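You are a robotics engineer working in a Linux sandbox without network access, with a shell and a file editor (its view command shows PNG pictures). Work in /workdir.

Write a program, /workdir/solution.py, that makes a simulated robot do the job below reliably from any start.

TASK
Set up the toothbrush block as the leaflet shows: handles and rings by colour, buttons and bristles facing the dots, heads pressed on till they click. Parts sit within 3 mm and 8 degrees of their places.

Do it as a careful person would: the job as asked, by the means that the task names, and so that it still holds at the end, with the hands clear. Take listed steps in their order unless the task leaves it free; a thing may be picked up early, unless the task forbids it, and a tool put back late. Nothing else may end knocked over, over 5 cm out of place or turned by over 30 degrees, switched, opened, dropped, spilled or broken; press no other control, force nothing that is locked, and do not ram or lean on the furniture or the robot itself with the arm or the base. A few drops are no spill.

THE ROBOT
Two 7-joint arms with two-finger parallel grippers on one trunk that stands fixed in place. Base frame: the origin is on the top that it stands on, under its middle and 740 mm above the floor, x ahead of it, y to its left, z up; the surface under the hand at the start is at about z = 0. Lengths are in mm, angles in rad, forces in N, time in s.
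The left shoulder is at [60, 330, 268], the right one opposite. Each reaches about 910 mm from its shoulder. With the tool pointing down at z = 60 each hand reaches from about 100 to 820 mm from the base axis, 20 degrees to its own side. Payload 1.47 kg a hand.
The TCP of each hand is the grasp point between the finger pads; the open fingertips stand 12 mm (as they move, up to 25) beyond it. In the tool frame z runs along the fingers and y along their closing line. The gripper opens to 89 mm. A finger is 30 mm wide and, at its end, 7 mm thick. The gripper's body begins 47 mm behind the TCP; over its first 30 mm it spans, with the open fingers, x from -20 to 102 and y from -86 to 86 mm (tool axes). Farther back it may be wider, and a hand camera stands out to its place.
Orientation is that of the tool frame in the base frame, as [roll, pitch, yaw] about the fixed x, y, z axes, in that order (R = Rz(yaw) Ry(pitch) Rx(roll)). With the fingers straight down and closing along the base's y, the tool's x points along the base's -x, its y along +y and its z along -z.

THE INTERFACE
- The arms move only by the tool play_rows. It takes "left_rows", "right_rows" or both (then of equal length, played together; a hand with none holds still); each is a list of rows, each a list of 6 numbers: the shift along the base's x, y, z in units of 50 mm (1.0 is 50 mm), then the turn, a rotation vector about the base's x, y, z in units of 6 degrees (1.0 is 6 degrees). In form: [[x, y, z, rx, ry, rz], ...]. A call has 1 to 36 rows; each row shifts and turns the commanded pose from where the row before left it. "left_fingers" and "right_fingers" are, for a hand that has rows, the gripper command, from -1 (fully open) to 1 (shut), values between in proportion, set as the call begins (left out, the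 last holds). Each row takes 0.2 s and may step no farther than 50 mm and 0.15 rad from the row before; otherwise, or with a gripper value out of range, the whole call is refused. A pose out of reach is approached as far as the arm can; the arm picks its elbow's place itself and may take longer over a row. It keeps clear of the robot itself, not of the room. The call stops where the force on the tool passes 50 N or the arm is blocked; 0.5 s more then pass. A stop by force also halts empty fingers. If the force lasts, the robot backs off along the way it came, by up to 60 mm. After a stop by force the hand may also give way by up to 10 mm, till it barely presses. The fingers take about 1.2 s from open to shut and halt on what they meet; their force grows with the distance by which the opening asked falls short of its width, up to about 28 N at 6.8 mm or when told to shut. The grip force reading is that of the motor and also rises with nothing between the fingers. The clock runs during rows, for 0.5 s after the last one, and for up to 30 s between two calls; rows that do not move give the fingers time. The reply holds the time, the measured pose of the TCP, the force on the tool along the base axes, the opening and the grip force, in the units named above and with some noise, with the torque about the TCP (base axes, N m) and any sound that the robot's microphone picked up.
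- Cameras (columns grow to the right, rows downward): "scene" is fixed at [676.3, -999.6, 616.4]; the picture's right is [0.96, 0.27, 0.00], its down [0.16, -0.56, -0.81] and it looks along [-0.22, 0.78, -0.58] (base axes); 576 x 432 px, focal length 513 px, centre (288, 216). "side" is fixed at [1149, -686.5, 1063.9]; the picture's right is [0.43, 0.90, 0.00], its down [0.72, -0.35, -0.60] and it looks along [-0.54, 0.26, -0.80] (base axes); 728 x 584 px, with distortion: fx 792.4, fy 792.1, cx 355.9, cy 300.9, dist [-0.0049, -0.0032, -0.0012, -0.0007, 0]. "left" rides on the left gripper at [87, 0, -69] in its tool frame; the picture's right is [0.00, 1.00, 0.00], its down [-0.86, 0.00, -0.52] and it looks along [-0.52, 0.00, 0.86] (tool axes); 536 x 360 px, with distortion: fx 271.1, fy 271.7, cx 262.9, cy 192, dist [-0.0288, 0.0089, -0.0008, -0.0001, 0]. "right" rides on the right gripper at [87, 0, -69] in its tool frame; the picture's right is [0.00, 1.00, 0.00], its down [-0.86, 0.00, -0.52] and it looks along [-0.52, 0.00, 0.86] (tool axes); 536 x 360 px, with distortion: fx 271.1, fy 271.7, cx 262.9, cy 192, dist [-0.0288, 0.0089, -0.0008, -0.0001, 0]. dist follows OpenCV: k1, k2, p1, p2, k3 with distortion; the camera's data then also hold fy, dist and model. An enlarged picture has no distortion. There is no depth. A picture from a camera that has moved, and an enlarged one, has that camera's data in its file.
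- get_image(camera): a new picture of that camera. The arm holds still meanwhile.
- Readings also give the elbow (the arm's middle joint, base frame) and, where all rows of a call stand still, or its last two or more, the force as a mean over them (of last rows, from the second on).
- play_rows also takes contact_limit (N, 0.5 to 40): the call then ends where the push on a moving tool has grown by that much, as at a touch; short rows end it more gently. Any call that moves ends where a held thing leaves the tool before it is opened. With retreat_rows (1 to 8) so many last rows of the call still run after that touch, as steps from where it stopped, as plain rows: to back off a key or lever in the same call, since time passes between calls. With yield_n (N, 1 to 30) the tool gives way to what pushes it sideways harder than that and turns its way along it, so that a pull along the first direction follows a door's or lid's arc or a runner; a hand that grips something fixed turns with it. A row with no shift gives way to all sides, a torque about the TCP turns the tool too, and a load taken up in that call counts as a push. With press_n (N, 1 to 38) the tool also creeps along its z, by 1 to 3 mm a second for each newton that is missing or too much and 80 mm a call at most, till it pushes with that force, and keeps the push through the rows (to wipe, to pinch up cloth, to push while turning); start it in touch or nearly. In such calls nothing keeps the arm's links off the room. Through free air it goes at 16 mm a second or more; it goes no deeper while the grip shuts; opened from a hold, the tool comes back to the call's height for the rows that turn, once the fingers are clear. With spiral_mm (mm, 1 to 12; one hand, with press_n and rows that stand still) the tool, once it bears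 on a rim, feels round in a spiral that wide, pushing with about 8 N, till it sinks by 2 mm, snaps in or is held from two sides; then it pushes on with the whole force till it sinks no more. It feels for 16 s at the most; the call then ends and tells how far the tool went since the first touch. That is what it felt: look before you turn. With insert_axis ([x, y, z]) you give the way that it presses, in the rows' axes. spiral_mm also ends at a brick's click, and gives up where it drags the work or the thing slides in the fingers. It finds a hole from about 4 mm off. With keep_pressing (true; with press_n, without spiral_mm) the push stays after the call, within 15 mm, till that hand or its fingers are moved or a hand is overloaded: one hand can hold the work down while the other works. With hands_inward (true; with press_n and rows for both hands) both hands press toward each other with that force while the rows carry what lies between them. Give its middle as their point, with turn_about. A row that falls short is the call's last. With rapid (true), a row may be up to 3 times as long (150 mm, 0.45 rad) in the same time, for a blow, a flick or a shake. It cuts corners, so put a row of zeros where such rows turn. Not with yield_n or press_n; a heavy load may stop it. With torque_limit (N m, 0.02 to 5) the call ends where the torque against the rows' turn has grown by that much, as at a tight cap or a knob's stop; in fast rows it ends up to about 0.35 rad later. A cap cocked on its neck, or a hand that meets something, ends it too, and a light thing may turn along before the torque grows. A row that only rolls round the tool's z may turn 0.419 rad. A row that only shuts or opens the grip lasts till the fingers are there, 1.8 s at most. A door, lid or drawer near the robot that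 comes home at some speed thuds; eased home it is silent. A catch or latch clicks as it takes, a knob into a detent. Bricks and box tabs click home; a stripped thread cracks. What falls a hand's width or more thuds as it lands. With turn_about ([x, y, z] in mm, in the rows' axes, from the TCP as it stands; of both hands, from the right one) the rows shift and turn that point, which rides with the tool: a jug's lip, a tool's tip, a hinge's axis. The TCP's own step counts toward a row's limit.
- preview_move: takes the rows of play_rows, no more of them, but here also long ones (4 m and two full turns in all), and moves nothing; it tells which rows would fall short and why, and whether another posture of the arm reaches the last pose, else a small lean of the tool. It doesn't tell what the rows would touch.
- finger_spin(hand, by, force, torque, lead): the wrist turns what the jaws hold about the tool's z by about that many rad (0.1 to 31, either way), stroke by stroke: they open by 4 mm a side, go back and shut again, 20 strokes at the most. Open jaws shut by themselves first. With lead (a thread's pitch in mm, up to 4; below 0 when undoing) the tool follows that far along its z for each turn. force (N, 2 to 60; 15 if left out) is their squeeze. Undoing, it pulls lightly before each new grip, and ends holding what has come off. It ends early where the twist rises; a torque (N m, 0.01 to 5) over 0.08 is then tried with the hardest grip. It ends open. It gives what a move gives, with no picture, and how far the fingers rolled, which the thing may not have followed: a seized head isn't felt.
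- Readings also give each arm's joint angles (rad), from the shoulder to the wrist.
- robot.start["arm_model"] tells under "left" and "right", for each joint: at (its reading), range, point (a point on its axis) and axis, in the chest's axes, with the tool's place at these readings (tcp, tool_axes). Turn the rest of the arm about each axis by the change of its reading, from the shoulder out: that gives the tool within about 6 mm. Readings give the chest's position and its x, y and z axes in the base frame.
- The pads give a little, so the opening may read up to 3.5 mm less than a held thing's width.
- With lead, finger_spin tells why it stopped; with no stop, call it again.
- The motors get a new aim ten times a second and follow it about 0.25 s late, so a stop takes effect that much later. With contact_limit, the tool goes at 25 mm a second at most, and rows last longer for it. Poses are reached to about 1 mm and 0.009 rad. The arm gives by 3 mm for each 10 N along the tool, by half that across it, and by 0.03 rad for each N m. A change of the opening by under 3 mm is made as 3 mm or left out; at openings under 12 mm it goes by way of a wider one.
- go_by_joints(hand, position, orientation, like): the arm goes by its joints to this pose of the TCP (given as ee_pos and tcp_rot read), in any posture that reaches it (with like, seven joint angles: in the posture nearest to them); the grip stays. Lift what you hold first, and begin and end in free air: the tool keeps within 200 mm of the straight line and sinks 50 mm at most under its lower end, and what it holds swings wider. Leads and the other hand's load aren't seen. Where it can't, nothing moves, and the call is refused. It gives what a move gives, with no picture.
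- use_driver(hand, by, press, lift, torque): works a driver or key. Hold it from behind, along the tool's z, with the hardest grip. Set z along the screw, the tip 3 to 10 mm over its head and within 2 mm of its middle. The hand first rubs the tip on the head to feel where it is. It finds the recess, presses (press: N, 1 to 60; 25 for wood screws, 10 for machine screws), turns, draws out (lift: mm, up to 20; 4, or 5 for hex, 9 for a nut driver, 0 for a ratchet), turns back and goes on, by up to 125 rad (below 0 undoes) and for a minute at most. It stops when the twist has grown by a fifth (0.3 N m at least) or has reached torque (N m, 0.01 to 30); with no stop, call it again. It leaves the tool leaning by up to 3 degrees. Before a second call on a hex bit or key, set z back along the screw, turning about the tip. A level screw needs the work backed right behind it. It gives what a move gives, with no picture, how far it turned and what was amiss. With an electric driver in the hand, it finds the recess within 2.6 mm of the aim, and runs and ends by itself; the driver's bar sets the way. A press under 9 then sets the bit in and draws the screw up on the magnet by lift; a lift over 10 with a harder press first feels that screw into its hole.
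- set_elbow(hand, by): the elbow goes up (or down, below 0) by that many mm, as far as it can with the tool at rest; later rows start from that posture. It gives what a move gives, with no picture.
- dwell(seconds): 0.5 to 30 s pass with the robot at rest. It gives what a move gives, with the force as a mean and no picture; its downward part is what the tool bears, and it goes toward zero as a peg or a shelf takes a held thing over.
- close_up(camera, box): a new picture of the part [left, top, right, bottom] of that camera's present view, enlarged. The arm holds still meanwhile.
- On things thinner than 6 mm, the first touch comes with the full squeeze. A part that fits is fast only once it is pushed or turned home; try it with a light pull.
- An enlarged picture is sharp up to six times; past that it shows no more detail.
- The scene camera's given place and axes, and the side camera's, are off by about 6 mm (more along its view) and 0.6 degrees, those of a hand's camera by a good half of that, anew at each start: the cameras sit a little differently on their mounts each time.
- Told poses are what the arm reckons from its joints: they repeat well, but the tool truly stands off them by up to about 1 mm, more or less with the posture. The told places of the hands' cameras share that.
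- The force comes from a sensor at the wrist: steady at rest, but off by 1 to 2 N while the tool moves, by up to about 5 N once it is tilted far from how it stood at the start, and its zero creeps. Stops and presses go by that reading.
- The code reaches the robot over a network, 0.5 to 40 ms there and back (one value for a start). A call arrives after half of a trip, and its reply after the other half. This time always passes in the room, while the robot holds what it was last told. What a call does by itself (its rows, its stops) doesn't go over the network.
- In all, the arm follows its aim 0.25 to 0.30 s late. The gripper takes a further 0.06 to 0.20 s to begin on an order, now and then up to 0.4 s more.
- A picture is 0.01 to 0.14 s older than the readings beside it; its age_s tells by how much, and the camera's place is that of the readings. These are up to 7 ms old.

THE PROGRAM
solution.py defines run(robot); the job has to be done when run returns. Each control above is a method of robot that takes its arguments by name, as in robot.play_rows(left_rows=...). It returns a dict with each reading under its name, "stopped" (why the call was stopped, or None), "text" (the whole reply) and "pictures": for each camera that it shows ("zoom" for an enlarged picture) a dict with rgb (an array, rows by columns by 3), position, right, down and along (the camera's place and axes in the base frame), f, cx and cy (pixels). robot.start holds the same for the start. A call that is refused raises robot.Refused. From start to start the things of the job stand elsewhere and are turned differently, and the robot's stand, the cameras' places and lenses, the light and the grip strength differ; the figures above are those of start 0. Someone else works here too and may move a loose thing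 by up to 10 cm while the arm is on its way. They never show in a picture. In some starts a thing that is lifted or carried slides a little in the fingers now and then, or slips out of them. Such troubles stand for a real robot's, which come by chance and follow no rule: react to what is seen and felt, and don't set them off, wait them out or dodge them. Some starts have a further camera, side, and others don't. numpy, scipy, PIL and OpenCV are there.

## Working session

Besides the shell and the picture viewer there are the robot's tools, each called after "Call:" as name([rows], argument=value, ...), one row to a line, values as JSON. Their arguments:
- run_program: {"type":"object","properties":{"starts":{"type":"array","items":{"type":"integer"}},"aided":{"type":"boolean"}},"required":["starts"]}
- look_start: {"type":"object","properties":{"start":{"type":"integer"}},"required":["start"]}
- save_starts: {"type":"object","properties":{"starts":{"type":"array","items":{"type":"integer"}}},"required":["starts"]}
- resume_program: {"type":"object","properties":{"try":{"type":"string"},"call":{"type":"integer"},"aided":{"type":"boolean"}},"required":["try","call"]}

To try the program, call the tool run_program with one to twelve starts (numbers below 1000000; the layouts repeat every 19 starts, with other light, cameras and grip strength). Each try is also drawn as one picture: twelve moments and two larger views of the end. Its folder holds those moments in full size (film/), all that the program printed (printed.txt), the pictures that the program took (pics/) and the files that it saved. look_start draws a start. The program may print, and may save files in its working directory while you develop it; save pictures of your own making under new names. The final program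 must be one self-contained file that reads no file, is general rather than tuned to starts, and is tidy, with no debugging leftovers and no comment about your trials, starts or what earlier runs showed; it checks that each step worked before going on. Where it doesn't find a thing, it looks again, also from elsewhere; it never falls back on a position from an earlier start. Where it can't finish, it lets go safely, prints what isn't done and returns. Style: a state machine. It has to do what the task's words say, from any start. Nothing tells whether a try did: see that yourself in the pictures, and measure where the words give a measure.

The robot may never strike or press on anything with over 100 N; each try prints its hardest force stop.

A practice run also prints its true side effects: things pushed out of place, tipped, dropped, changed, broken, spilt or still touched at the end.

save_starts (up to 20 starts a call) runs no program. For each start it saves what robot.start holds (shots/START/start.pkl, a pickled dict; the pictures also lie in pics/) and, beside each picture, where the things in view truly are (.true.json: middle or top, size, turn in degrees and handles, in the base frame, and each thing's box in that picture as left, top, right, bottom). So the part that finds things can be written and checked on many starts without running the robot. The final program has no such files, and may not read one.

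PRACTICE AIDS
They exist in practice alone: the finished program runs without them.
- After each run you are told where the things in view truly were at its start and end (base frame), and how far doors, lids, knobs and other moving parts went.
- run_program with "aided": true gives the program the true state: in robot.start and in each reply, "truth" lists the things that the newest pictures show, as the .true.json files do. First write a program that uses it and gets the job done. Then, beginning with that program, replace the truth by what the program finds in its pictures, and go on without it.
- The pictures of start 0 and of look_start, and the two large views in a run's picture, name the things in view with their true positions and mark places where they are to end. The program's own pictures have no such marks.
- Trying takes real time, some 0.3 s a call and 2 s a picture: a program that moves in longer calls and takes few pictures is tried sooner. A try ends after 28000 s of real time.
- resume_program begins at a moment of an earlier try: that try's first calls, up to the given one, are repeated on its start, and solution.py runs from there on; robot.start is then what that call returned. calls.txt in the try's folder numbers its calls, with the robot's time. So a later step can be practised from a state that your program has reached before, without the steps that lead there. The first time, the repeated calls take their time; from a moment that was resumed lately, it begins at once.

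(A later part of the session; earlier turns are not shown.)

```bash
cd /workdir && cat sim.py t55.py x_dev.py x_cfg.py x_drop.py sb.sh ed.py; ls runs | tail -20
```

```text
from dev import *
import types,traceback
class Fake:
    class Refused(Exception): pass
    def __init__(s,n): s.start=start(n)
def setj(arm,j): arm.joints=np.array(j); arm.pose=arm.chain.forward(j)[0][0]
def swing(self,j): setj(self,j); LEGS[0]+=1
LEGS=[0]; Arm.swing=swing
def setup(n,cal0=True):
    job=Job(Fake(n)); T=max((truth(n),truth((n+19)%38)),key=len); used=[]
    for th in [job.block,job.leaflet,*job.parts]:
        key=th.name.split()[-1]
        c=[t for t in T if t['name'].endswith(key) and t not in used and (key not in('handle','ring') or t['name'].startswith(th.colour))]
        if not c: print(n,'missing',th.name); continue
        t=c[0]; used.append(t); th.pose=tthing(t).pose
        if key=='leaflet': th.pose[2,3]=0
        elif key!='block': th.pose=settled(th,th.pose)
    if n%19==7: job.parts[3].pose=np.load('ring7.npy')
    a,b=[h.pose[:3,3] for h in job.heads]
    G=[upright(*p[:2],0,azimuth_of(q-p)) for p,q in((a,b),(b,a))]
    job.rack.pose=min(G,key=lambda P:abs(wrapped(yaw_of(P)-yaw_of(job.leaflet.pose))))
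    for arm in job.arms:
        setj(arm,arm.chain.solve(raised(arm.pose,350-arm.pose[2,3])[None])[0][0])
    job.room.fence(job.leaflet); job.room.choose_rests()
    def cal(arm,block):
        vs=[]
        for _ in range(4): job.eyes.face(arm,block,vs,elevation=68*DEG); vs.append(eye(arm))
        arm.calibrated=True
    job.eyes.calibrate=cal
    if cal0: job.take_up(job.block)
    return job
def eye(arm): return types.SimpleNamespace(eye=(arm.pose@LENS)[:3,3])
def look(job,part):
    job.eyes.face(job.arm,part); v=eye(job.arm); s=[]
    s.append(in_sight(job.arm.pose[None],part.corners(),job.room.solids(job.arm,[part]),89).mean())
    job.eyes.face(job.arm,part,[v]); w=eye(job.arm)
    s.append(in_sight(job.arm.pose[None],part.corners(),job.room.solids(job.arm,[part]),89).mean())
    ang=np.arccos(unit(v.eye-part.middle())@unit(w.eye-part.middle()))/DEG
    return '' if min(s)>.45 and ang>30 else '(look %.1f %.0f)'%(min(s),ang)
def lift(job,arm):
    tops=[CRUISE]+[p.corners()[:,2].max()+25 for p in job.parts if p.pose is not None]
    rise=max(tops)+6-carried(arm.pose[None],finger_balls(arm.opening))[0][:,2].min()
    setj(arm,arm.chain.solve(raised(arm.pose,max(rise,0))[None],arm.joints)[0][0]); arm.opening=89
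def do(job,part):
    out=''
    for k in range(9):
        job.part=part; job.take_up(part,part.base); out+=look(job,part)
        if job.make_plan() is State.DRAG:
            tool,over,way=job.planner.to_drag(job.arm,part); job.room.travel(job.arm,over); part.pose=shifted(part.pose,.6*way); out+='D%.0f>'%(180-tilt_of(tool)/DEG); continue
        p=job.plan; arm=p.arm
        out+='%s%d/%.0f/%.1f'%(arm.name[0].upper(),[h is p.hold for h in part.kind.holds].index(True),180-tilt_of(p.grip)/DEG,p.cost)
        job.room.travel(arm,p.over_part); arm.opening=p.hold.width; arm.load,arm.load_pose=part,inverse(p.grip)
        job.room.travel(arm,p.over_goal); arm.load=None; part.pose=p.goal
        setj(arm,arm.chain.solve((p.goal@p.grip)[None],arm.joints)[0][0]); arm.opening=p.hold.opening; lift(job,arm)
        if p.base: break
        out+='>'
    else: raise Setback('endless '+out)
    out+=look(job,part)
    if part.kind is HEAD:
        home,over=job.planner.to_press(arm,part); job.room.travel(arm,over); part.pose=part.base.pose@part.seat
    part.done=True
    return out
if __name__=='__main__':
    for n in map(int,sys.argv[1:]):
        t=time.time(); job=setup(n); o=[]
        for part in job.parts:
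            if part.pose is None: part.pose=part.base.pose@part.seat; continue
            try: o.append(do(job,part))
            except Setback as e:
                o.append('FAIL[%s: %s @%s]'%(part.name,e,'/'.join(f.name for f in traceback.extract_tb(e.__traceback__)[2:-1])))
                part.pose=part.base.pose@part.seat; part.done=True
                for a in job.arms: a.load=None; a.opening=89; setj(a,a.rest)
        print(n,' '.join(o),'%ds'%(time.time()-t),flush=True)
def names(job,arm,now=True):
    o=job.room.other(arm)
    return [('pole%d'%i,s) for i,s in enumerate(POLE)]+[('col',arm.column())]+[('other%d'%i,s) for i,s in enumerate(o.solids(o.joints if now else o.rest))]+[(t.name,s) for t in job.room.things if t is not arm.load for s in t.solids()]
def why(job,arm,goal):
    self=job.room
    print(arm.name,arm.joints.round(2),goal.round(2),arm.pose[:3,3].round(),arm.chain.forward(goal)[0][0,:3,3].round())
    line=np.linspace(arm.joints,goal,9); h=self.hand_balls(arm)
    print(' wall',self.clearance(arm,line,h,[]).round())
    for n,s in names(job,arm)+[('floor',box((-2000,2000),(-2000,2000),(-100,160)))]:
        c=self.clearance(arm,line,h,[s])
        if (c<self.clearance(arm,line,h,[])).any() and c.min()<20: print(' ',n,c.round())
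exec(open('sim.py').read().split("if __name__")[0])
job=setup(122%19); P=job.parts
job.block.pose=upright(431,-253,0,144*DEG); P[0].pose=P[0].goal(); P[0].done=True
P[9].pose=upright(379,-470); P[6].pose=upright(331,-385); P[7].pose=upright(418,-558); job.room.choose_rests()
for az in (5,185):
  P[1].pose=frame((381,-419,14),np.pi/2*np.array([-np.sin(az*DEG),np.cos(az*DEG),0]))@frame(-UP*79); P[9].pose=upright(379,-466); P[6].pose=upright(331,-392)
  job.eyes.measure=lambda arm,t:t.pose
  for k in range(4):
    job.part=P[1]; job.take_up(P[1],job.block); t=time.time(); s=job.make_plan(); print(s,end=' ')
    if s is State.PICK: print(bool(job.plan.base)); break
    s=job.clear(); print(s,job.part.name,job.plan and job.plan.goal[:3,3].round(),round(time.time()-t))
    if s is State.PICK: job.part.pose=job.plan.goal


import pickle, traceback, sys
TRUTH={}; LOG=[]; CALLS=[0]; CAP=2700; T0=time.time()
def nearest_truth(thing,pose):
    key=thing.name.split()[-1]
    c=[t for L in TRUTH.values() for t in L if t['name'].endswith(key) and (key not in('handle','ring') or t['name'].startswith(thing.colour))]
    return min(c,key=lambda t:length(np.array(t['centre'])-apply(pose,UP*thing.kind.height/2))) if c else None
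def terr(thing,pose):
    t=nearest_truth(thing,pose); m=apply(pose,(0,-1.*(thing.kind is HEAD),thing.kind.height/2))
    if t is None: return '@%s y%.1f t%.1f'%(' '.join('%.1f'%x for x in m),yaw_of(pose)/DEG,tilt_of(pose)/DEG)
    return 'err %s y%.1f t%.1f/%s'%(' '.join('%.1f'%x for x in m-t['centre']), wrapped(yaw_of(pose)-t['yaw']*DEG,thing.kind.period or 1e-9)/DEG, tilt_of(pose)/DEG,t['tilt'])
class Spy:
    def __init__(s,r): s.r=r; s.start=r.start; s.Refused=r.Refused; s.note(r.start)
    def note(s,rep):
        for n in {t['name'] for t in rep.get('truth',())}: TRUTH[n]=[t for t in rep['truth'] if t['name']==n]
    def __getattr__(s,n):
        def f(**k):
            if time.time()-T0>CAP: raise KeyboardInterrupt('dev cap')
            rep=getattr(s.r,n)(**k); s.note(rep); CALLS[0]+=1
            if 'clock' in rep:
                h=k.get('hand') or ('left' if 'left_rows' in k else 'right')
                x={a[:70]:str(b)[:90] for a,b in rep.items() if not a.startswith(('left_','right_','chest','stopped')) and 'allow' not in a and 'so far' not in a and a not in('text','truth','pictures','clock')}
                if x or rep['stopped'] or 'press_n' in k or k.get('contact_limit') in(4,18,24,30) or k.get(h+'_fingers')==1:
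                    print('    #%d'%CALLS[0],sys._getframe(3).f_code.co_name,{a:b for a,b in k.items() if a in('contact_limit','press_n')} or '',rep[h+'_ee_pos'],'F',rep[h+'_wrist_force'],'w',rep[h+'_grip_width'],(rep['stopped'] or '').replace('the force on the tool changed by as much as was asked','TOUCH').split('; the commanded')[0],x or '')
            return rep
        return f
def slim(v):
    if not hasattr(v,'jpg'): v.jpg=cv2.imencode('.jpg',v.rgb,[cv2.IMWRITE_JPEG_QUALITY,96,cv2.IMWRITE_JPEG_SAMPLING_FACTOR,cv2.IMWRITE_JPEG_SAMPLING_FACTOR_444])[1]
    return {k:x for k,x in v.__dict__.items() if k not in('tones','paints','fingers','rgb')}|{'fingers':[f.__dict__ for f in v.fingers]}
def spy_fit(fn):
    def g(thing,pose,views,blockers=(),ways=ON_TABLE,reach=8.,*a,**k):
        f=fn(thing,pose,views,blockers,ways,reach,*a,**k); by=sys._getframe(1).f_code.co_name
        if by not in('recognise','spot_large','calibrate','find_button','fit_held') and sys._getframe(2).f_code.co_name not in('recognise','fit_held'):
            LOG.append(dict(name=thing.name,colour=thing.colour,by=by,pose=pose,views=[slim(v) for v in views],blockers=[b.__dict__ for b in blockers],ways=ways,reach=reach,out=f.pose,truth=nearest_truth(thing,f.pose)))
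            print('  [%d] #%d'%(len(LOG)-1,CALLS[0]),by,thing.name.replace("brush's ",''),len(views),'p%.2f s%.2f sh%.2f'%(f.painted,f.sharp,f.share),'d',*(f.pose-pose)[:3,3].round(1),terr(thing,f.pose))
        return f
    return g
fit=spy_fit(fit); recognise=spy_fit(recognise)
_held=fit_held
def fit_held(part,views,blockers,felt):
    def see_held(): return spy_fit(lambda *a:_held(part,views,blockers,felt))(part,part.pose,views,blockers,np.zeros((5,6)),2 if felt else 9)
    return (lambda:see_held())()
def spy_state(n):
    fn=getattr(Job,n)
    def g(self):
        print(n.upper(),self.part.name if self.part else '','#%d'%CALLS[0],'%ds'%(time.time()-T0))
        try: r=fn(self)
        except Setback: raise
        except Exception: print(traceback.format_exc()); raise
        if n=='make_plan' and r is State.PICK:
            p=self.plan; print('  plan',p.arm.name,'%.1f'%p.cost,tuple(p.hold.__dict__.values()),'lean %.0f'%(180-tilt_of(p.grip)/DEG),p.over_part.round(1),p.over_goal.round(1),'' if p.base else 'RELAY %s'%p.goal[:3,3].round())
        if n=='measure' and self.part and self.part.pose is not None and length((self.part.base.pose@self.part.seat-self.part.pose)[:3,3])<30:
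            P=inverse(self.part.base.pose@self.part.seat)@self.part.pose; print('  seat',P[:3,3].round(1),('y%.1f'%(self.twist(self.part)/DEG))*bool(self.part.kind.period)+('/%.1f'%(self.twist(self.part.base)/DEG))*(self.part.kind is HEAD),r)
        return r
    setattr(Job,n,g)
for st in State:
    if st.value: spy_state(st.value)
def run(robot):
    try: Job(Spy(robot)).run()
    except BaseException: print(traceback.format_exc())
    pickle.dump(LOG[:400],open('log.pkl','wb')); print(' '*3000)
SEED=0; DROPS={i:1 for i in range(10)}; ONLY=[]; CAP=4500

# practice only: drops parts on purpose, to exercise the recovery
_place=Job.place; _init=Job.__init__; _measure=Job.measure; _survey=Job.survey; MOST_SETBACKS=80
def init(self,robot):
    _init(self,robot); self.rng=np.random.default_rng(int(abs(robot.start['left_ee_pos'][0])*10)+SEED); P=self.parts
    self.drops={P[i].name:n for i,n in DROPS.items()}
    if ONLY: self.parts=[P[i] for i in ONLY]
def place(self):
    arm,part,rng=self.arm,self.part,self.rng
    if self.drops.get(part.name) and self.plan.base:
        self.drops[part.name]-=1; phase=rng.choice(['lift','travel','travel','over','lineup'])
        if phase=='travel':
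            r=self.room.route(arm,self.plan.over_goal)
            if r is not None: arm.swing(arm.joints+(r[0]-arm.joints)*rng.uniform(.3,.9))
        elif phase!='lift': self.room.travel(arm,self.plan.over_goal)
        if phase=='lineup': arm.glide(raised(self.plan.goal,part.kind.lead+rng.uniform(25,40))@inverse(arm.load_pose))
        else: arm.shift(np.zeros(3),rng.normal(0,7*DEG,3)*(1,1,0))
        print('DROP:',part.name,phase,arm.load_foot().round())
        arm.fingers(arm.opening+12); arm.shift(15*UP); arm.fingers(0)
    return _place(self)
def skip(self,part):
    print('SKIP:',part.name); self.parts.remove(part)
    for p in list(self.parts):
        if p.base is part: skip(self,p)
def measure(self):
    if ONLY and self.heads[0] in self.parts: self.parts=[p for p in self.parts if p.kind is not HEAD]
    if self.part in self.parts and self.part.attempts>8 and not self.part.done: skip(self,self.part)
    return _measure(self)
def survey(self):
    try: return _survey(self)
    except Setback as e:
        for p in list(self.parts):
            if p.name in str(e) and 'not found' in str(e) and p in self.parts:
                p.gone=getattr(p,'gone',0)+1
                if p.gone>0: skip(self,p)
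        raise
Job.__init__,Job.place,Job.measure,Job.survey=init,place,measure,survey
for r in $(ls -d runs/* | tail -$1); do echo -n "== ${r#runs/}: "; grep -E '^([A-Z]+:|DRAG|CLEAR|Not done|The block|\w+Error|Keyb)' $r/printed.txt | sed -e "s/brush's //g" -e 's/is not where it was expected/lost/' -e 's/\[.*//' -e 's/: the /: /' | cut -c1-90 | uniq -c | sed 's/^ *1 //; s/^ *//' | tr '\n' '|'; echo; done
def sub(f,a,b,n=1):
    import glob
    f=glob.glob('/workdir/src/%s*'%f)[0] if len(f)==1 else f
    s=open(f).read(); assert s.count(a)>=1,(f,a); assert n==0 or s.count(a)==1,('many',f,a); open(f,'w').write(s.replace(a,b))

def cut(f,a,b,new):
    import glob
    f=glob.glob('/workdir/src/%s*'%f)[0]; s=open(f).read(); i=s.index(a); j=s.index(b,i) if b else len(s)
    open(f,'w').write(s[:i]+new+s[j:])
035_start115
035_start116
035_start117
036_start112
036_start115
036_start118
037_start119
037_start120
037_start121
037_start122
039_start123
039_start124
039_start125
040_start124
040_start125
041_start123
042_start126
042_start127
042_start128
042_start129
```

```bash
cd /workdir && ls runs/042_start127 runs/042_start128 | head -30; grep -n -A14 '^DRAG tube' runs/042_start127/printed.txt | head -60 | cut -c1-220; echo; grep -n -A14 '^DRAG tube' runs/042_start128/printed.txt | head -40 | cut -c1-220
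```

```text
runs/042_start127:
calls.txt
film
film.png
log.pkl
pics
printed.txt
solution.py

runs/042_start128:
calls.txt
film
film.png
log.pkl
pics
printed.txt
solution.py
565:DRAG tube #1119 1948s
566-    #1121 drag  [348.4, -219.4, 262.0] F [-0.6, -0.8, -0.4] w 0.0  
567-    #1123 drag {'contact_limit': 3} [348.2, -219.0, 82.6] F [-0.7, -0.7, -0.9] w 0.0 stopped in row 15 (right hand): TOUCH 
568-    #1127 let_go  [337.4, -236.8, 91.0] F [-0.6, -0.8, -0.2] w 0.0  
569-MEASURE tube #1130 1981s
570-  [313] #1133 measure tube 1 p0.99 s0.84 sh1.00 d 8.1 12.6 0.1 @346.5 -220.6 41.8 y10.7 t96.1
571-  [314] #1135 measure tube 2 p0.99 s0.89 sh1.00 d 0.1 0.1 -0.1 @346.6 -220.5 41.8 y-169.5 t96.0
572-MAKE_PLAN tube #1135 1988s
573-CLEAR tube #1135 1988s
574:DRAG tube #1135 1988s
575-    #1137 drag  [348.5, -218.9, 262.2] F [-0.8, -0.8, -0.7] w 0.0  
576-    #1139 drag {'contact_limit': 3} [348.4, -218.9, 82.6] F [-0.6, -0.9, 0.6] w 0.0 stopped in row 15 (right hand): TOUCH 
577-    #1143 let_go  [337.9, -236.6, 91.5] F [-0.6, -0.4, -0.7] w 0.0  
578-MEASURE tube #1146 2015s
579-  [315] #1149 measure tube 1 p0.99 s0.85 sh1.00 d 8.2 12.0 0.0 @346.6 -220.9 41.8 y-169.0 t96.0
580-  [316] #1151 measure tube 2 p0.99 s0.89 sh1.00 d 0.1 0.1 -0.0 @346.7 -220.8 41.8 y10.7 t96.0
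581-MAKE_PLAN tube #1151 2023s
582-CLEAR tube #1151 2023s
583:DRAG tube #1151 2023s
584-    #1153 drag  [349.1, -219.7, 262.1] F [-0.6, -0.9, -0.4] w 0.0  
585-    #1155 drag {'contact_limit': 3} [347.5, -218.6, 82.5] F [-0.6, -0.9, 0.3] w 0.0 stopped in row 15 (right hand): TOUCH 
586-    #1159 let_go  [336.4, -235.5, 91.3] F [-0.4, -0.7, -0.6] w 0.0  
587-MEASURE tube #1162 2054s
588-  [317] #1165 measure tube 1 p0.99 s0.86 sh1.00 d 8.3 12.6 0.1 @346.7 -220.7 41.8 y-169.2 t96.1
589-  [318] #1167 measure tube 2 p0.99 s0.89 sh1.00 d -0.1 -0.0 -0.3 @346.6 -220.7 41.6 y10.7 t96.0
590-MAKE_PLAN tube #1167 2061s
591-CLEAR tube #1167 2061s
592:DRAG tube #1167 2061s
593-    #1169 drag  [348.9, -219.4, 261.7] F [-0.4, -0.9, -0.7] w 0.0  
594-    #1171 drag {'contact_limit': 3} [348.2, -219.3, 82.6] F [-0.7, -0.8, -0.1] w 0.0 stopped in row 15 (right hand): TOUCH 
595-    #1175 let_go  [337.6, -236.8, 91.4] F [-0.5, -1.0, -0.8] w 0.0  
596-MEASURE tube #1178 2091s
597-  [319] #1181 measure tube 1 p0.99 s0.84 sh1.00 d 8.2 12.4 0.0 @346.4 -220.8 41.6 y11.0 t96.0
598-  [320] #1183 measure tube 2 p0.99 s0.88 sh1.00 d 0.2 0.2 0.2 @346.6 -220.6 41.8 y10.7 t96.0
599-MAKE_PLAN tube #1183 2099s
600-CLEAR tube #1183 2099s
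601:DRAG tube #1183 2099s
602-    #1185 drag  [349.1, -219.1, 261.6] F [-0.6, -0.6, -0.6] w 0.0  
603-    #1187 drag {'contact_limit': 3} [347.7, -219.1, 82.2] F [-1.0, -0.9, 1.0] w 0.0 stopped in row 15 (right hand): TOUCH 
604-    #1191 let_go  [336.7, -236.3, 90.9] F [-0.9, -0.8, -0.8] w 0.0  
605-MEASURE tube #1194 2129s
606-  [321] #1197 measure tube 1 p0.99 s0.84 sh1.00 d 8.4 12.4 0.0 @346.7 -220.6 41.8 y-169.1 t96.0
607-  [322] #1199 measure tube 2 p0.99 s0.88 sh1.00 d -0.1 -0.0 -0.2 @346.6 -220.7 41.6 y-169.2 t96.0
608-MAKE_PLAN tube #1199 2137s
609-CLEAR tube #1199 2137s
610:DRAG tube #1199 2137s
611-    #1201 drag  [348.5, -219.8, 261.9] F [-1.1, -0.6, -0.8] w 0.0  
612-    #1203 drag {'contact_limit': 3} [348.4, -218.5, 82.7] F [-0.6, -1.1, -0.4] w 0.0 stopped in row 15 (right hand): TOUCH 
613-    #1207 let_go  [337.3, -235.5, 90.9] F [-0.8, -0.9, -0.7] w 0.0  
614-MEASURE tube #1210 2166s
615-  [323] #1213 measure tube 1 p0.99 s0.85 sh1.00 d 8.5 12.3 0.0 @346.9 -220.8 41.6 y-168.9 t96.0
616-  [324] #1215 measure tube 2 p0.99 s0.89 sh1.00 d -0.1 0.1 0.1 @346.8 -220.7 41.8 y-169.2 t96.0
617-MAKE_PLAN tube #1215 2173s
618-CLEAR tube #1215 2174s
619:DRAG tube #1215 2174s
620-    #1217 drag  [348.7, -219.2, 262.4] F [-0.9, -0.9, -0.6] w 0.0  
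621-    #1219 drag {'contact_limit': 3} [348.8, -219.1, 82.5] F [-0.7, -1.4, 0.2] w 0.0 stopped in row 15 (right hand): TOUCH 
622-    #1223 let_go  [337.8, -236.7, 90.9] F [-0.8, -0.9, -0.8] w 0.0  
623-MEASURE tube #1226 2202s
624-  [325] #1229 measure tube 1 p0.99 s0.86 sh1.00 d 8.2 12.5 0.0 @346.6 -220.6 41.8 y-168.9 t96.0

649:DRAG tube #1135 2086s
650-    #1137 drag  [121.4, -200.3, 232.7] F [-0.7, -0.6, -0.3] w 0.0  
651-    #1139 drag {'contact_limit': 3} [121.5, -200.5, 52.7] F [-0.6, -0.4, -0.1] w 0.0 stopped in row 16 (right hand): TOUCH 
652-    #1143 let_go  [101.3, -196.9, 60.7] F [-0.6, -0.7, -0.3] w 0.0  
653-MEASURE tube #1146 2105s
654-  [378] #1148 measure tube 1 p0.88 s0.88 sh1.00 d 15.1 -2.5 0.2 @124.3 -198.0 12.1 y65.3 t96.1
655-  [379] #1150 measure tube 2 p0.87 s0.90 sh1.00 d -0.1 -0.3 -0.1 @124.1 -198.2 12.2 y-114.4 t95.9
656-MAKE_PLAN tube #1150 2112s
657-CLEAR tube #1150 2112s
658:DRAG tube #1150 2112s
659-    #1152 drag  [121.9, -200.3, 232.4] F [-0.5, -0.5, -0.4] w 0.0  
660-    #1154 drag {'contact_limit': 3} [121.8, -200.3, 52.6] F [-0.6, -0.6, -0.1] w 0.0 stopped in row 16 (right hand): TOUCH 
661-    #1158 let_go  [101.5, -196.4, 61.3] F [-0.5, -0.5, -0.4] w 0.0  
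662-MEASURE tube #1161 2130s
663-  [380] #1163 measure tube 1 p0.87 s0.88 sh1.00 d 14.4 -3.0 0.1 @123.9 -198.3 12.2 y-114.5 t96.0
664-  [381] #1165 measure tube 2 p0.87 s0.90 sh1.00 d 0.0 -0.2 -0.0 @123.9 -198.4 12.3 y-114.3 t95.9
665-MAKE_PLAN tube #1165 2137s
666-CLEAR tube #1165 2137s
667:DRAG tube #1165 2137s
668-    #1167 drag  [121.6, -200.8, 232.3] F [-0.6, -0.8, 0.2] w 0.0  
669-    #1169 drag {'contact_limit': 3} [121.6, -199.4, 52.8] F [-1.0, -0.7, 2.9] w 0.0 stopped in row 15 (right hand): TOUCH 
670-    #1173 let_go  [101.4, -195.8, 61.0] F [-0.6, -0.7, -0.2] w 0.0  
671-MEASURE tube #1176 2156s
672-  [382] #1178 measure tube 1 p0.88 s0.84 sh1.00 d 15.2 -2.5 0.2 @124.4 -198.0 12.3 y-114.7 t96.2
673-  [383] #1180 measure tube 2 p0.87 s0.89 sh1.00 d -0.4 -0.5 -0.6 @124.0 -198.3 11.9 y65.5 t95.9
674-MAKE_PLAN tube #1180 2163s
675-CLEAR tube #1180 2163s
676:DRAG tube #1180 2163s
677-    #1182 drag  [121.5, -199.8, 231.9] F [-0.6, -0.6, -0.2] w 0.0  
678-    #1184 drag {'contact_limit': 3} [121.9, -200.2, 52.8] F [-1.1, -1.0, 2.9] w 0.0 stopped in row 15 (right hand): TOUCH 
679-    #1188 let_go  [101.5, -196.4, 60.9] F [-0.7, -0.4, -0.5] w 0.0  
680-MEASURE tube #1191 2182s
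681-  [384] #1193 measure tube 1 p0.88 s0.88 sh1.00 d 14.9 -3.0 0.1 @124.2 -198.4 11.9 y-114.9 t96.0
682-  [385] #1195 measure tube 2 p0.87 s0.91 sh1.00 d -0.1 -0.1 -0.3 @124.1 -198.5 11.7 y-114.5 t95.9
683-MAKE_PLAN tube #1195 2188s
684-CLEAR tube #1195 2189s
685:DRAG tube #1195 2189s
686-    #1197 drag  [121.4, -200.5, 232.4] F [-0.4, -0.8, -0.3] w 0.0  
687-    #1199 drag {'contact_limit': 3} [122.0, -200.3, 52.6] F [-0.5, -0.6, -0.1] w 0.0 stopped in row 14 (right hand): TOUCH 
688-    #1203 let_go  [101.7, -196.4, 61.5] F [-0.4, -0.8, -0.2] w 0.0  
```

```bash
cd /workdir && cat src/e_eyes.py; sed -n '/^def standing/,/^def [a-z_]*(.*views/p' src/c_vision.py | head -80; grep -n "^def \|^class " src/c_vision.py
```

```text
# --------------------------------------------------------------------------- looking

def in_sight(tools, points, blockers, opening):
    """Which of the points (m, 3) a hand's camera sees from each tool pose (n, 4, 4)."""
    local = (points - tools[:, None, :3, 3]) @ tools[:, :3, :3]
    x, y, z = np.moveaxis(apply(inverse(LENS), local), -1, 0)
    seen = (np.abs(x) < 0.88 * z) & (np.abs(y) < 0.56 * z)
    for solid in finger_solids(opening):
        seen &= ~solid.hides(LENS[:3, 3], local)
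    for solid in blockers:
        rows, columns = np.nonzero(seen)
        seen[rows, columns] = ~solid.hides((tools @ LENS)[rows, :3, 3], points[columns])
    return seen


class Eyes:
    """Takes the hands' cameras to where they see the things, and measures the things."""

    def __init__(self, robot, room):
        self.robot, self.room = robot, room

    def fixed(self):
        cameras = [camera for camera in self.robot.start["pictures"] if camera not in HANDS]
        return [View(self.robot.get_image(camera=camera)["pictures"][camera]) for camera in cameras]

    def wide(self, arm):
        time.sleep(0.3)
        return View(self.robot.get_image(camera=arm.name)["pictures"][arm.name], arm.mount, arm.opening)

    def zoom(self, arm, points, margin):
        """An enlarged picture of the points, with a margin in mm round them."""
        picture = self.robot.start["pictures"][arm.name]
        size = np.array(picture["rgb"].shape[1::-1])
        seen = apply(inverse(arm.pose @ LENS @ arm.mount), points)
        rays = np.vstack([(seen[:, :2] + side) / np.maximum(seen[:, 2:], 20) for side in (-margin, margin)])
        pixels = np.clip(picture["f"] * rays + (picture["cx"], picture["cy"]), 0, size)
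        half = size / 2 * np.clip((np.ptp(pixels, axis=0) / size).max(), 1 / 6, 0.95)
        middle = np.clip((pixels.min(0) + pixels.max(0)) / 2, half, size - half)
        time.sleep(0.3)
        reply = self.robot.close_up(camera=arm.name, box=np.hstack([middle - half, middle + half]).tolist())
        return View(reply["pictures"]["zoom"], arm.mount, arm.opening)

    def face(self, arm, thing, earlier=(), toward=(), elevation=55 * DEG):
        """Takes a camera to where it sees a thing, from another side than the earlier views or from a given one."""
        middle, tools, costs = thing.middle(), [], []
        sides = np.array([azimuth_of(view.eye - middle) for view in earlier])
        for azimuth, steep, height, aside in itertools.product(
                np.arange(0, 360, 15) * DEG, np.array([33, 45, 56, 68]) * DEG, (280, 350, 430), (0, -0.55, 0.55)):
            eye = middle + (height - middle[2]) * (UP + np.array([np.cos(azimuth), np.sin(azimuth), 0]) / np.tan(steep))
            tool = tool_down(azimuth + aside)
            tools.append(shifted(tool, eye - apply(tool, LENS[:3, 3])))
            costs.append(length(eye - middle) / 200 + 1.5 * abs(steep - elevation) + 0.5 * abs(aside)
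                         + 3 * min((wrapped(azimuth - side) ** 2 for side in toward), default=0)
                         + np.sum(np.maximum(2.0 - np.abs(wrapped(azimuth - sides)), 0) ** 2))
        tools, solids = np.array(tools), self.room.solids(arm, [thing, arm.load])
        costs = np.array(costs) + 6 * (1 - in_sight(tools, thing.corners(), solids, arm.opening).mean(1))
        self.go_to_cheapest(arm, *self.room.stations(arm, tools), costs)

    def go_to_cheapest(self, arm, postures, usable, costs):
        costs = costs + 0.1 * length(postures - arm.joints)
        self.room.travel(arm, *postures[usable][np.argsort(costs[usable])][:8])

    def calibrate(self, arm, block):
        """Finds how a hand's camera sits on its mount, from views of the block from several sides."""
        views, blockers = [], self.room.solids(arm, [block])
        for _ in range(4):
            self.face(arm, block, views, elevation=68 * DEG)
            views.append(self.zoom(arm, block.corners(), 15 if views else 45))
            seen = fit(block, block.pose, views[-1:], blockers, reach=35, slacks=(4, 3, 2))
            if seen.painted < 0.45:
                raise Lost(block)
            block.pose = seen.pose
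        poses = [fit(block, block.pose, [view], blockers, ANY_WAY, reach=20, slacks=(3, 2, 1.4, 1, 0.7, 0.5)).pose
                 for view in views]
        lines = [Outline(block, pose, view, blockers, 60) for pose, view in zip(poses, views)]

        def misses(values):
            found = [values[:6] / (40, 40, 40, 0.07, 0.07, 0.07)]
            for pose, line in zip(poses, lines):
                line.view.pose = line.view.told @ frame(values[:3], values[3:6])
                points = apply(upright(*values[6:8], 0, values[8]) @ inverse(pose), line.points)
                found.append((line.view.project(points) - line.pixels).ravel() / line.scale / 30)
            return np.hstack(found)

        best = least_squares(misses, [*np.zeros(6), *block.pose[:2, 3], yaw_of(block.pose)], x_scale="jac")
        if np.sqrt(np.mean(best.fun[6:] ** 2)) * 30 > 1.2:
            raise Setback("the views of the block do not agree")
        arm.mount, arm.calibrated = frame(best.x[:3], best.x[3:6]), True
        block.pose = upright(*best.x[6:8], 0, best.x[8])

    def spot_large(self, thing, views):
        """Finds the leaflet or the block in whole pictures."""
        stances = [pose for pose in standing(thing.kind) if thing.kind is BLOCK or pose[0, 1] > -0.2]
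        blockers = [solid for other in self.room.things for solid in other.solids()]
        fits = [fit(thing, pose, [view], reach=12, slacks=(6, 4, 3, 2))
                for view in views for _, pose in search(thing, view, stances, blockers)]
        fits = [seen for seen in fits if seen.share > 0.45 and seen.worth > 1.36]
        if fits:
            thing.pose = max(fits, key=lambda seen: seen.worth + 0.5 * seen.share).pose

    def spot_parts(self, arm, view, alike, stances):
        """Looks for like parts in a whole picture, in each group of stances, and makes sure in enlarged ones."""
        wanted = [part for part in alike if part.pose is None]
        kind, blockers, fits = alike[0].kind, self.room.solids(arm), []
        guesses = [guess for group in stances if wanted for guess in search(alike[0], view, group, blockers, 4)]
        for _, pose in sorted(guesses, key=lambda guess: -guess[0]):
            lying = kind is RING or tilt_of(pose) > 0
            close = self.zoom(arm, apply(pose, kind.corners), 14)
            seen = recognise(alike[0], pose, [close], blockers, TIPPING if lying else ON_TABLE)
            middle = apply(seen.pose, UP * kind.height / 2)
            doubt = 0.08 * sum(length(middle - place) < 25 for part in alike for place in part.refuted)
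            if seen.share > 0.6 and seen.worth - doubt > (1.38 if lying else 1.2):
                fits.append(seen)
            if sum(seen.worth > 1.55 for seen in fits) == len(wanted):
                break
        for seen in sorted(fits, key=lambda seen: -seen.worth):
            middle = apply(seen.pose, UP * kind.height / 2)
            if wanted and all(solid.distance(middle) > 2 for solid in self.room.solids(arm)):
                wanted[0].pose = seen.pose
                self.unmask(wanted.pop(0))

    def hunt(self, arm, part):
        """Looks from three sides for a long part that may lean or be stuck near where it was lost."""
        probe, views = replace(part, pose=upright(*part.last_seen[:2, 3])), []
        for _ in range(3):
            self.face(arm, probe, views)
            views.append(self.wide(arm))
        seen = triangulate(part, probe.pose[:3, 3], views, self.room.solids(arm))
        if seen and seen.painted > 0.38 and seen.sharp > 0.43:
            part.pose = seen.pose

    def unmask(self, part):
        """What was taken for a smaller part inside this one is only a piece of it."""
        for other in self.room.things:
            if other.base and other.pose is not None and not other.done and other.kind.height < part.kind.height:
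                if any(solid.distance(other.middle()) < 0 for solid in part.solids()):
                    other.pose = None

    def spot_rack(self, arm, rack, heads):
        """The rack runs on from the two heads on its first pegs, one way or the other."""
        ends = [head.pose[:3, 3] for head in heads]
        if abs(length(ends[1] - ends[0]) - 50) < 6:
            guesses = [upright(*a[:2], 0, azimuth_of(b - a)) for a, b in (ends, ends[::-1])]
            self.face(arm, heads[0], toward=yaw_of(guesses[0]) + np.array([-0.5, 0.5]) * np.pi, elevation=68 * DEG)
            view, blockers = self.wide(arm), self.room.solids(arm)
            fits = [fit(rack, guess, [view], blockers, reach=0) for guess in guesses]
            rack.pose = max(fits, key=lambda seen: seen.sharp).pose

    def measure(self, arm, thing):
        """The pose of a part as seen from two sides or more."""
        blockers, expected, views = self.room.solids(arm, [thing]), [thing.pose], []
        flats = yaw_of(thing.pose) + np.arange(45, 360, 90) * DEG if thing.kind is TUBE else ()
        self.face(arm, thing, toward=[yaw_of(thing.pose) - np.pi / 2] if thing.kind is HANDLE else flats)
        while len(views) < 5:
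            views.append(self.zoom(arm, np.vstack([thing.corners(), apply(expected[0], thing.kind.corners)]), 16))
            seen = recognise(thing, thing.pose, views, blockers, ANY_WAY if views[1:] else TIPPING,
                             4 if views[2:] else 16, expected)
            if seen.worth < 0.8:
                break
            thing.pose = seen.pose
            if len(views) > 1 and seen.weakest > 0.52 or len(views) > 2 and seen.sharp > 0.55:
                return self.seek_button(arm, thing, views, blockers) if thing.kind is HANDLE else seen.pose
            self.face(arm, thing, views, flats)
        raise Lost(thing)

    def seek_button(self, arm, handle, views, blockers):
        """Looks at a handle from further sides till one view faces its button; gives the pose that it shows."""
        sightings = [find_button(handle, view, blockers) for view in views]
        while True:
            clearness, pose = max(sightings, key=lambda sighting: sighting[0])
            if clearness > 0.72 or len(views) > 5:
                return pose
            self.face(arm, handle, views, [azimuth_of(-pose[:3, 1])] if clearness > 0.25 else (), 40 * DEG)
            views.append(self.zoom(arm, handle.corners(), 16))
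            sightings.append(find_button(handle, views[-1], blockers))

    def touch_up(self, arm, thing):
        """Corrects a thing's place from where the camera is now."""
        view = self.zoom(arm, thing.corners(), 10)
        seen = fit(thing, thing.pose, [view], self.room.solids(arm, [thing]), ON_TABLE[:2], 6)
        if seen.share > 0.4:
            if seen.worth < 0.85 or length(seen.pose[:3, 3] - thing.pose[:3, 3]) > 5:
                raise Lost(thing)
            thing.pose = seen.pose

    def see_load(self, arm, base, mouth, felt):
        """Finds how a held part sits in the fingers and, in the same picture, where its base is."""
        part = arm.load
        part.pose = arm.pose @ arm.load_pose
        views = [self.zoom(arm, np.array([part.pose[:3, 3], mouth, mouth - 25 * UP]), 2 * part.kind.radius)]
        if part.kind is not RING:
            views.append(self.zoom(arm, np.vstack([part.corners(), mouth]), 12))
        seen = fit_held(part, views, self.room.solids(arm, [part, base]), felt)
        tips = apply(inverse(seen.pose) @ arm.pose, UP * fingertips(arm.opening))
        if seen.sharp > 0.3 and tips[2] < part.kind.height + 5:
            part.pose, arm.load_pose = seen.pose, inverse(arm.pose) @ seen.pose
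        if base:
            rings = [thing for thing in self.room.things if thing.kind is RING and thing.base is base and thing.done]
            top = rings[0] if rings else base
            seen = fit(top, top.pose, views, self.room.solids(arm, [top, base]), ON_TABLE[:2] / 10, 4)
            if seen.share > 0.15 and seen.sharp < 0.3:
                raise Lost(top)
            if seen.share + seen.sharp > 1.05:
                top.pose, base.pose = seen.pose, shifted(base.pose, (seen.pose - base.pose)[:3, 3] * (1, 1, 0))

    def confirm(self, arm, thing):
        """Makes sure that a thing still is about where it was, from up to three sides; gives the pose seen."""
        blockers, views = self.room.solids(arm, [thing]), []
        in_view = in_sight(arm.pose[None], thing.corners(), blockers, arm.opening).mean() >= 0.5
        for _ in range(3):
            if views or not in_view or length((arm.pose @ LENS)[:3, 3] - thing.middle()) > 450:
                self.face(arm, thing, views)
            views.append(self.zoom(arm, thing.corners(), 12))
            seen = fit(thing, thing.pose, views, blockers, reach=4)
            found = seen.worth > 1.05 or len(views) > 1 and seen.weakest > 0.52
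            if found and not (thing.done and length((seen.pose - thing.pose)[:3, 3]) > 2.8):
                return seen.pose
        raise Lost(thing)

    def lookouts(self, near):
        """Goes from one place to the next that shows most of the table not yet seen; yields the arm that looks."""
        cells = grid(900, 60) + 5 * UP
        shoulders = np.array([arm.chain.shoulder for arm in self.room.arms])
        cells = cells[(cells[:, 0] > -70) & (length(cells[:, None, :2] - shoulders[:, :2]).min(1) < 800)]
        wanted = np.exp(-length(cells - near) / 250)
        for _ in range(16):
            offers = []
            tallest = max(thing.kind.height for thing in self.room.things if thing.base and thing.pose is None)
            for arm in self.room.arms:
                places = np.vstack([circle(radius, 340, count, *arm.chain.shoulder[:2])
                                    for radius, count in ((250, 10), (390, 14), (530, 18))])
                tools = np.array([shifted(tool_down(azimuth), place) for place in places[places[:, 0] > 40]
                                  for azimuth in np.arange(0, 360, 45) * DEG])
                postures, usable = self.room.stations(arm, tools)
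                clear = ramp(length(cells - (tools @ LENS)[:, None, :3, 3]), 800, 520) * usable[:, None]
                for points in (cells, cells + 0.8 * tallest * UP):
                    clear[usable] *= in_sight(tools[usable], points, self.room.solids(arm), arm.opening)
                offers.append(((clear @ wanted).max() * (1 if arm.calibrated else 0.4), arm, postures, usable, clear))
            gain, arm, postures, usable, clear = max(offers, key=lambda offer: offer[0])
            self.go_to_cheapest(arm, postures, usable, -5 * clear @ wanted / gain)
            wanted *= 1 - 0.85 * clear[np.argmin(length(postures - arm.joints))]
            yield arm
def standing(kind):
    step = min(2.2 * kind.grain / kind.radius, np.pi / 4) if kind.radius > 20 else FULL_TURN
    return [upright(0, 0, 0, yaw) for yaw in np.arange(0, kind.period or 1e-3, step)]


def fallen(kind):
    """The stances of a part that lies on its side or has landed on its top."""
    centred, resting = frame(-UP * kind.height / 2), kind.solids[0].half[0]
    ways = circle(np.pi / 2, 0, 8 + int(1.6 * kind.height / kind.grain))
    upended = [end_for_end(kind, np.eye(4))] * (kind in (COVER, BEAKER))
    return [spun(frame(UP * resting, way) @ centred, azimuth_of(way)) for way in ways] + upended


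def settled(part, pose):
    """A measured pose without the slight tilt and height that are only noise."""
    if tilt_of(pose) > (9 if part.kind is RING else 4) * DEG:
        return pose
    foot, goal = apply(pose, UP * part.kind.height / 2) - UP * part.kind.height / 2, part.goal()[:3, 3]
    levels = [goal[2]] if length(foot - goal) < 5 else [0, RACK_TOP, BLOCK_TOP]
    return upright(*foot[:2], next((z for z in levels if abs(foot[2] - z) < 2.5), foot[2]), yaw_of(pose))
8:def ramp(values, none, full):
12:class View:
87:class Outline:
153:class Fit:
166:def best_founded(fits):
170:def freedom(shifts, turns=()):
181:def nudged(pose, change, pivot):
185:def grid(reach, step):
191:def outlines(thing, pose, views, blockers, most=400, biases=None):
198:def slide(thing, pose, views, blockers, reach):
209:def fit(thing, pose, views, blockers=(), ways=ON_TABLE, reach=8.0, slacks=(2, 1.4, 1, 0.7, 0.45, 0.3)):
216:def refine(thing, pose, views, blockers, ways, slacks):
239:def judge(pose, lines):
248:def fit_held(part, views, blockers, felt):
268:def attitudes(kind, pose, leaning):
281:def likely_attitudes(thing, pose, views, blockers, shifts, slack):
295:def recognise(thing, pose, views, blockers=(), ways=ON_TABLE, reach=10.0, expected=()):
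316:def end_for_end(kind, pose):
320:def top_coolness(pose, views):
327:def find_button(handle, view, blockers):
343:def search(thing, view, stances, blockers=(), most=3):
382:def triangulate(part, near, views, blockers):
409:def standing(kind):
414:def fallen(kind):
422:def settled(part, pose):
```

```bash
cd /workdir && grep -n "DROP: tube" runs/042_start126/printed.txt; awk '/DROP: tube/{f=1} f' runs/042_start126/printed.txt | grep -E "plan |measure tube 2|^[A-Z]+:|TOUCH|force" | head -60 | cut -c1-200; grep -n -B3 -A8 "69" runs/042_start126/calls.txt | grep -i "force\|stop" | head
```

```text
760:DROP: tube travel [ 315. -127.  184.]
DROP: tube travel [ 315. -127.  184.]
PLACE: the tube is not where it was expected
  [488] #1339 measure tube 2 p0.89 s0.88 sh1.00 d -0.0 -0.2 -0.2 @189.4 -161.3 11.9 y-70.0 t96.1
  plan right 13.5 (62, 33, 6, 8, 1.5707963267948966, 21) lean 96 [ 1.1 -0.8  0.   2.7 -0.1  1.4  1. ] [ 1.2 -0.6  0.   2.6 -0.1  1.2 -0.9] RELAY [153. -30.  14.]
    #1361 set_down {'contact_limit': 3} [186.9, -87.9, 31.1] F [-0.2, -1.1, 0.5] w 34.5 stopped in row 15 (right hand): TOUCH 
  [493] #1369 measure tube 2 p0.90 s0.90 sh1.00 d -0.7 -2.2 -3.9 @184.2 -87.6 11.6 y43.4 t95.9
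  plan right 12.7 (62, 33, 6, 8, 1.5707963267948966, 21) lean 61 [ 0.7 -1.1  0.   3.   0.7  1.1  1.4] [ 0.7 -0.8  0.   2.8  0.6  1.2  1.4] RELAY [143. -36.  14.]
    #1379 move {'contact_limit': 3} [182.1, -90.2, 32.0] F [-0.3, -1.1, 1.2] w 54.1 stopped in row 5 (right hand): TOUCH 
    #1389 set_down {'contact_limit': 3} [184.4, -85.8, 35.5] F [-0.4, -1.5, -0.4] w 31.5 stopped in row 13 (right hand): TOUCH 
  [498] #1397 measure tube 2 p0.89 s0.90 sh1.00 d -0.8 0.7 0.1 @186.8 -87.3 11.5 y34.7 t98.4
  plan right 13.1 (62, 33, 6, 8, 1.5707963267948966, 21) lean 86 [ 0.9 -0.6  0.   2.6  0.3  1.2  1.7] [ 1.1 -0.7  0.   2.7  0.1  1.1  1.8] RELAY [135. -44.  15.]
    #1406 move {'contact_limit': 3} [185.6, -78.9, 30.3] F [-0.3, -1.3, 0.9] w 54.1 stopped in row 8 (right hand): TOUCH 
    #1415 set_down {'contact_limit': 3} [178.2, -79.3, 33.3] F [0.0, -1.4, -0.8] w 31.5 stopped in row 12 (right hand): TOUCH 
  [503] #1423 measure tube 2 p0.87 s0.90 sh1.00 d -1.0 1.2 -0.7 @185.6 -87.7 11.5 y-115.1 t95.6
  plan right 12.9 (62, 33, 6, 8, 1.5707963267948966, 21) lean 84 [ 1.  -0.9  0.   2.9  0.2  1.   1.5] [ 1.  -0.7  0.   2.7  0.1  1.1  1.7] RELAY [135. -44.  14.]
    #1436 move {'contact_limit': 3} [178.1, -85.5, 30.2] F [-0.6, -1.6, 1.6] w 54.1 stopped in row 8 (right hand): TOUCH 
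    #1437 grasp  [176.3, -88.5, 29.5] F [1.6, -0.6, 2.3] w 39.1 stopped in row 1 (right hand): the force on the tool passed its limit at 69 N (the readings are from after the stop) 
PICK: the fingers closed to 39.1 mm on the tube
  [514] #1462 measure tube 2 p0.87 s0.88 sh1.00 d 0.1 -0.1 0.1 @180.8 -92.2 11.7 y-119.4 t95.8
  plan right 14.3 (62, 33, 6, 8, 1.5707963267948966, 21) lean 61 [ 0.6 -0.9  0.   2.9  0.7  1.2  1. ] [ 0.7 -0.7  0.   2.7  0.5  1.2  1.2] RELAY [135. -44.  14.]
    #1472 move {'contact_limit': 3} [179.9, -94.9, 32.0] F [-0.4, -1.5, 1.0] w 54.1 stopped in row 7 (right hand): TOUCH 
    #1481 set_down {'contact_limit': 3} [184.2, -85.1, 34.8] F [-0.4, -1.6, 0.0] w 32.0 stopped in row 14 (right hand): TOUCH 
  [519] #1489 measure tube 2 p0.88 s0.88 sh1.00 d -1.0 0.6 -0.3 @183.8 -87.5 12.0 y-116.4 t95.7
  plan right 13.4 (62, 33, 6, -8, 1.5707963267948966, 21) lean 84 [ 1.  -0.9  0.   2.9  0.2  1.  -1.6] [ 1.2 -0.4  0.   2.5  0.1  1.  -1. ] RELAY [155.  55.  14.]
    #1506 set_down {'contact_limit': 3} [184.5, 6.7, 33.2] F [-0.1, -1.7, 0.6] w 32.0 stopped in row 10 (right hand): TOUCH 
  [524] #1514 measure tube 2 p0.89 s0.91 sh1.00 d 1.4 0.6 0.1 @187.7 -1.7 11.8 y-138.4 t96.0
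  plan right 13.3 (62, 33, 6, -8, 1.5707963267948966, 21) lean 84 [ 1.2 -0.6  0.   2.7  0.1  0.8 -0.9] [ 1.2 -0.4  0.   2.5  0.1  1.  -1. ] RELAY [155.  55.  14.]
    #1527 move {'contact_limit': 3} [180.7, 3.2, 30.4] F [-0.5, -2.1, 2.0] w 53.6 stopped in row 8 (right hand): TOUCH 
    #1536 set_down {'contact_limit': 3} [182.5, 5.5, 31.3] F [-0.1, -1.6, 1.4] w 31.5 stopped in row 15 (right hand): TOUCH 
  [529] #1544 measure tube 2 p0.89 s0.90 sh1.00 d 2.0 -0.5 -3.7 @185.7 -3.8 11.6 y42.2 t96.0
  plan right 13.3 (62, 33, 6, -8, 1.5707963267948966, 21) lean 84 [ 1.2 -0.6  0.   2.7  0.1  0.8 -0.9] [ 1.2 -0.4  0.   2.5  0.1  1.  -1. ] RELAY [155.  55.  14.]
    #1565 set_down {'contact_limit': 3} [183.8, 6.9, 31.4] F [-0.2, -1.8, 1.3] w 31.5 stopped in row 14 (right hand): TOUCH 
SKIP: tube
  plan right 1.6 (78, 59, 12, 0, None, 9) lean 12 [-0.1  0.7  0.   1.  -0.   1.2  0. ] [ 0.1 -0.9  0.   2.7  0.1  1.2 -0.8] 
DROP: beaker lift [ 753. -440.  181.]
PLACE: the beaker is not where it was expected
  plan right 4.9 (78, 59, 12, 0, None, 9) lean 33 [-0.1  1.   0.   0.8  1.   1.4 -1.7] [ 0.1 -0.2  0.   2.2  0.2  1.7  0.4] 
    #1635 insert {'contact_limit': 4} [326.4, -260.2, 99.0] F [0.1, -2.6, 1.2] w 58.0 stopped in row 24 (right hand): TOUCH 
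  plan right 1.8 (78, 59, 12, 0, None, 9) lean 0 [ 0.3 -0.7  0.   2.5 -0.   1.3 -0. ] [ 0.3 -0.7  0.   2.5 -0.   1.3 -0.1] 
    #1669 insert {'contact_limit': 4} [323.2, -258.0, 99.9] F [0.1, -2.2, 1.1] w 58.4 stopped in row 23 (right hand): TOUCH 
  plan right 1.8 (78, 59, 12, 0, None, 9) lean 0 [ 0.3 -0.7  0.   2.5 -0.   1.3 -0. ] [ 0.3 -0.7  0.   2.5 -0.   1.3 -0.1] 
    #1696 insert {'contact_limit': 4} [322.4, -258.6, 99.7] F [0.0, -2.3, 1.0] w 58.4 stopped in row 24 (right hand): TOUCH 
  plan right 1.8 (78, 59, 12, 0, None, 9) lean 0 [ 0.3 -0.7  0.   2.5 -0.   1.3 -0. ] [ 0.3 -0.7  0.   2.5 -0.   1.3 -0.1] 
    #1730 insert {'contact_limit': 4} [323.4, -258.3, 99.9] F [0.0, -2.5, 1.2] w 58.0 stopped in row 24 (right hand): TOUCH 
  plan right 1.8 (78, 59, 12, 0, None, 9) lean 0 [ 0.3 -0.7  0.   2.5 -0.   1.3 -0.1] [ 0.3 -0.7  0.   2.5 -0.   1.3 -0.1] 
    #1757 insert {'contact_limit': 4} [322.3, -258.0, 99.7] F [0.5, -2.5, 0.9] w 58.0 stopped in row 24 (right hand): TOUCH 
  plan right 1.8 (78, 59, 12, 0, None, 9) lean 0 [ 0.3 -0.7  0.   2.5 -0.   1.3 -0.1] [ 0.3 -0.7  0.   2.5 -0.   1.3 -0.1] 
    #1792 insert {'contact_limit': 4} [323.0, -258.9, 99.8] F [0.3, -2.3, 0.6] w 57.5 stopped in row 23 (right hand): TOUCH 
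  plan right 1.8 (78, 59, 12, 0, None, 9) lean 0 [ 0.3 -0.7  0.   2.5 -0.   1.3 -0. ] [ 0.3 -0.7  0.   2.5 -0.   1.3 -0.1] 
    #1821 insert {'contact_limit': 4} [322.6, -259.0, 98.9] F [0.0, -2.4, 1.4] w 57.3 stopped in row 24 (right hand): TOUCH 
  plan right 1.8 (78, 59, 12, 0, None, 9) lean 0 [ 0.3 -0.7  0.   2.5 -0.   1.3 -0. ] [ 0.3 -0.7  0.   2.5 -0.   1.3 -0.1] 
    #1853 insert {'contact_limit': 4} [323.2, -258.1, 99.8] F [0.1, -2.3, 1.0] w 56.8 stopped in row 23 (right hand): TOUCH 
SKIP: beaker
```

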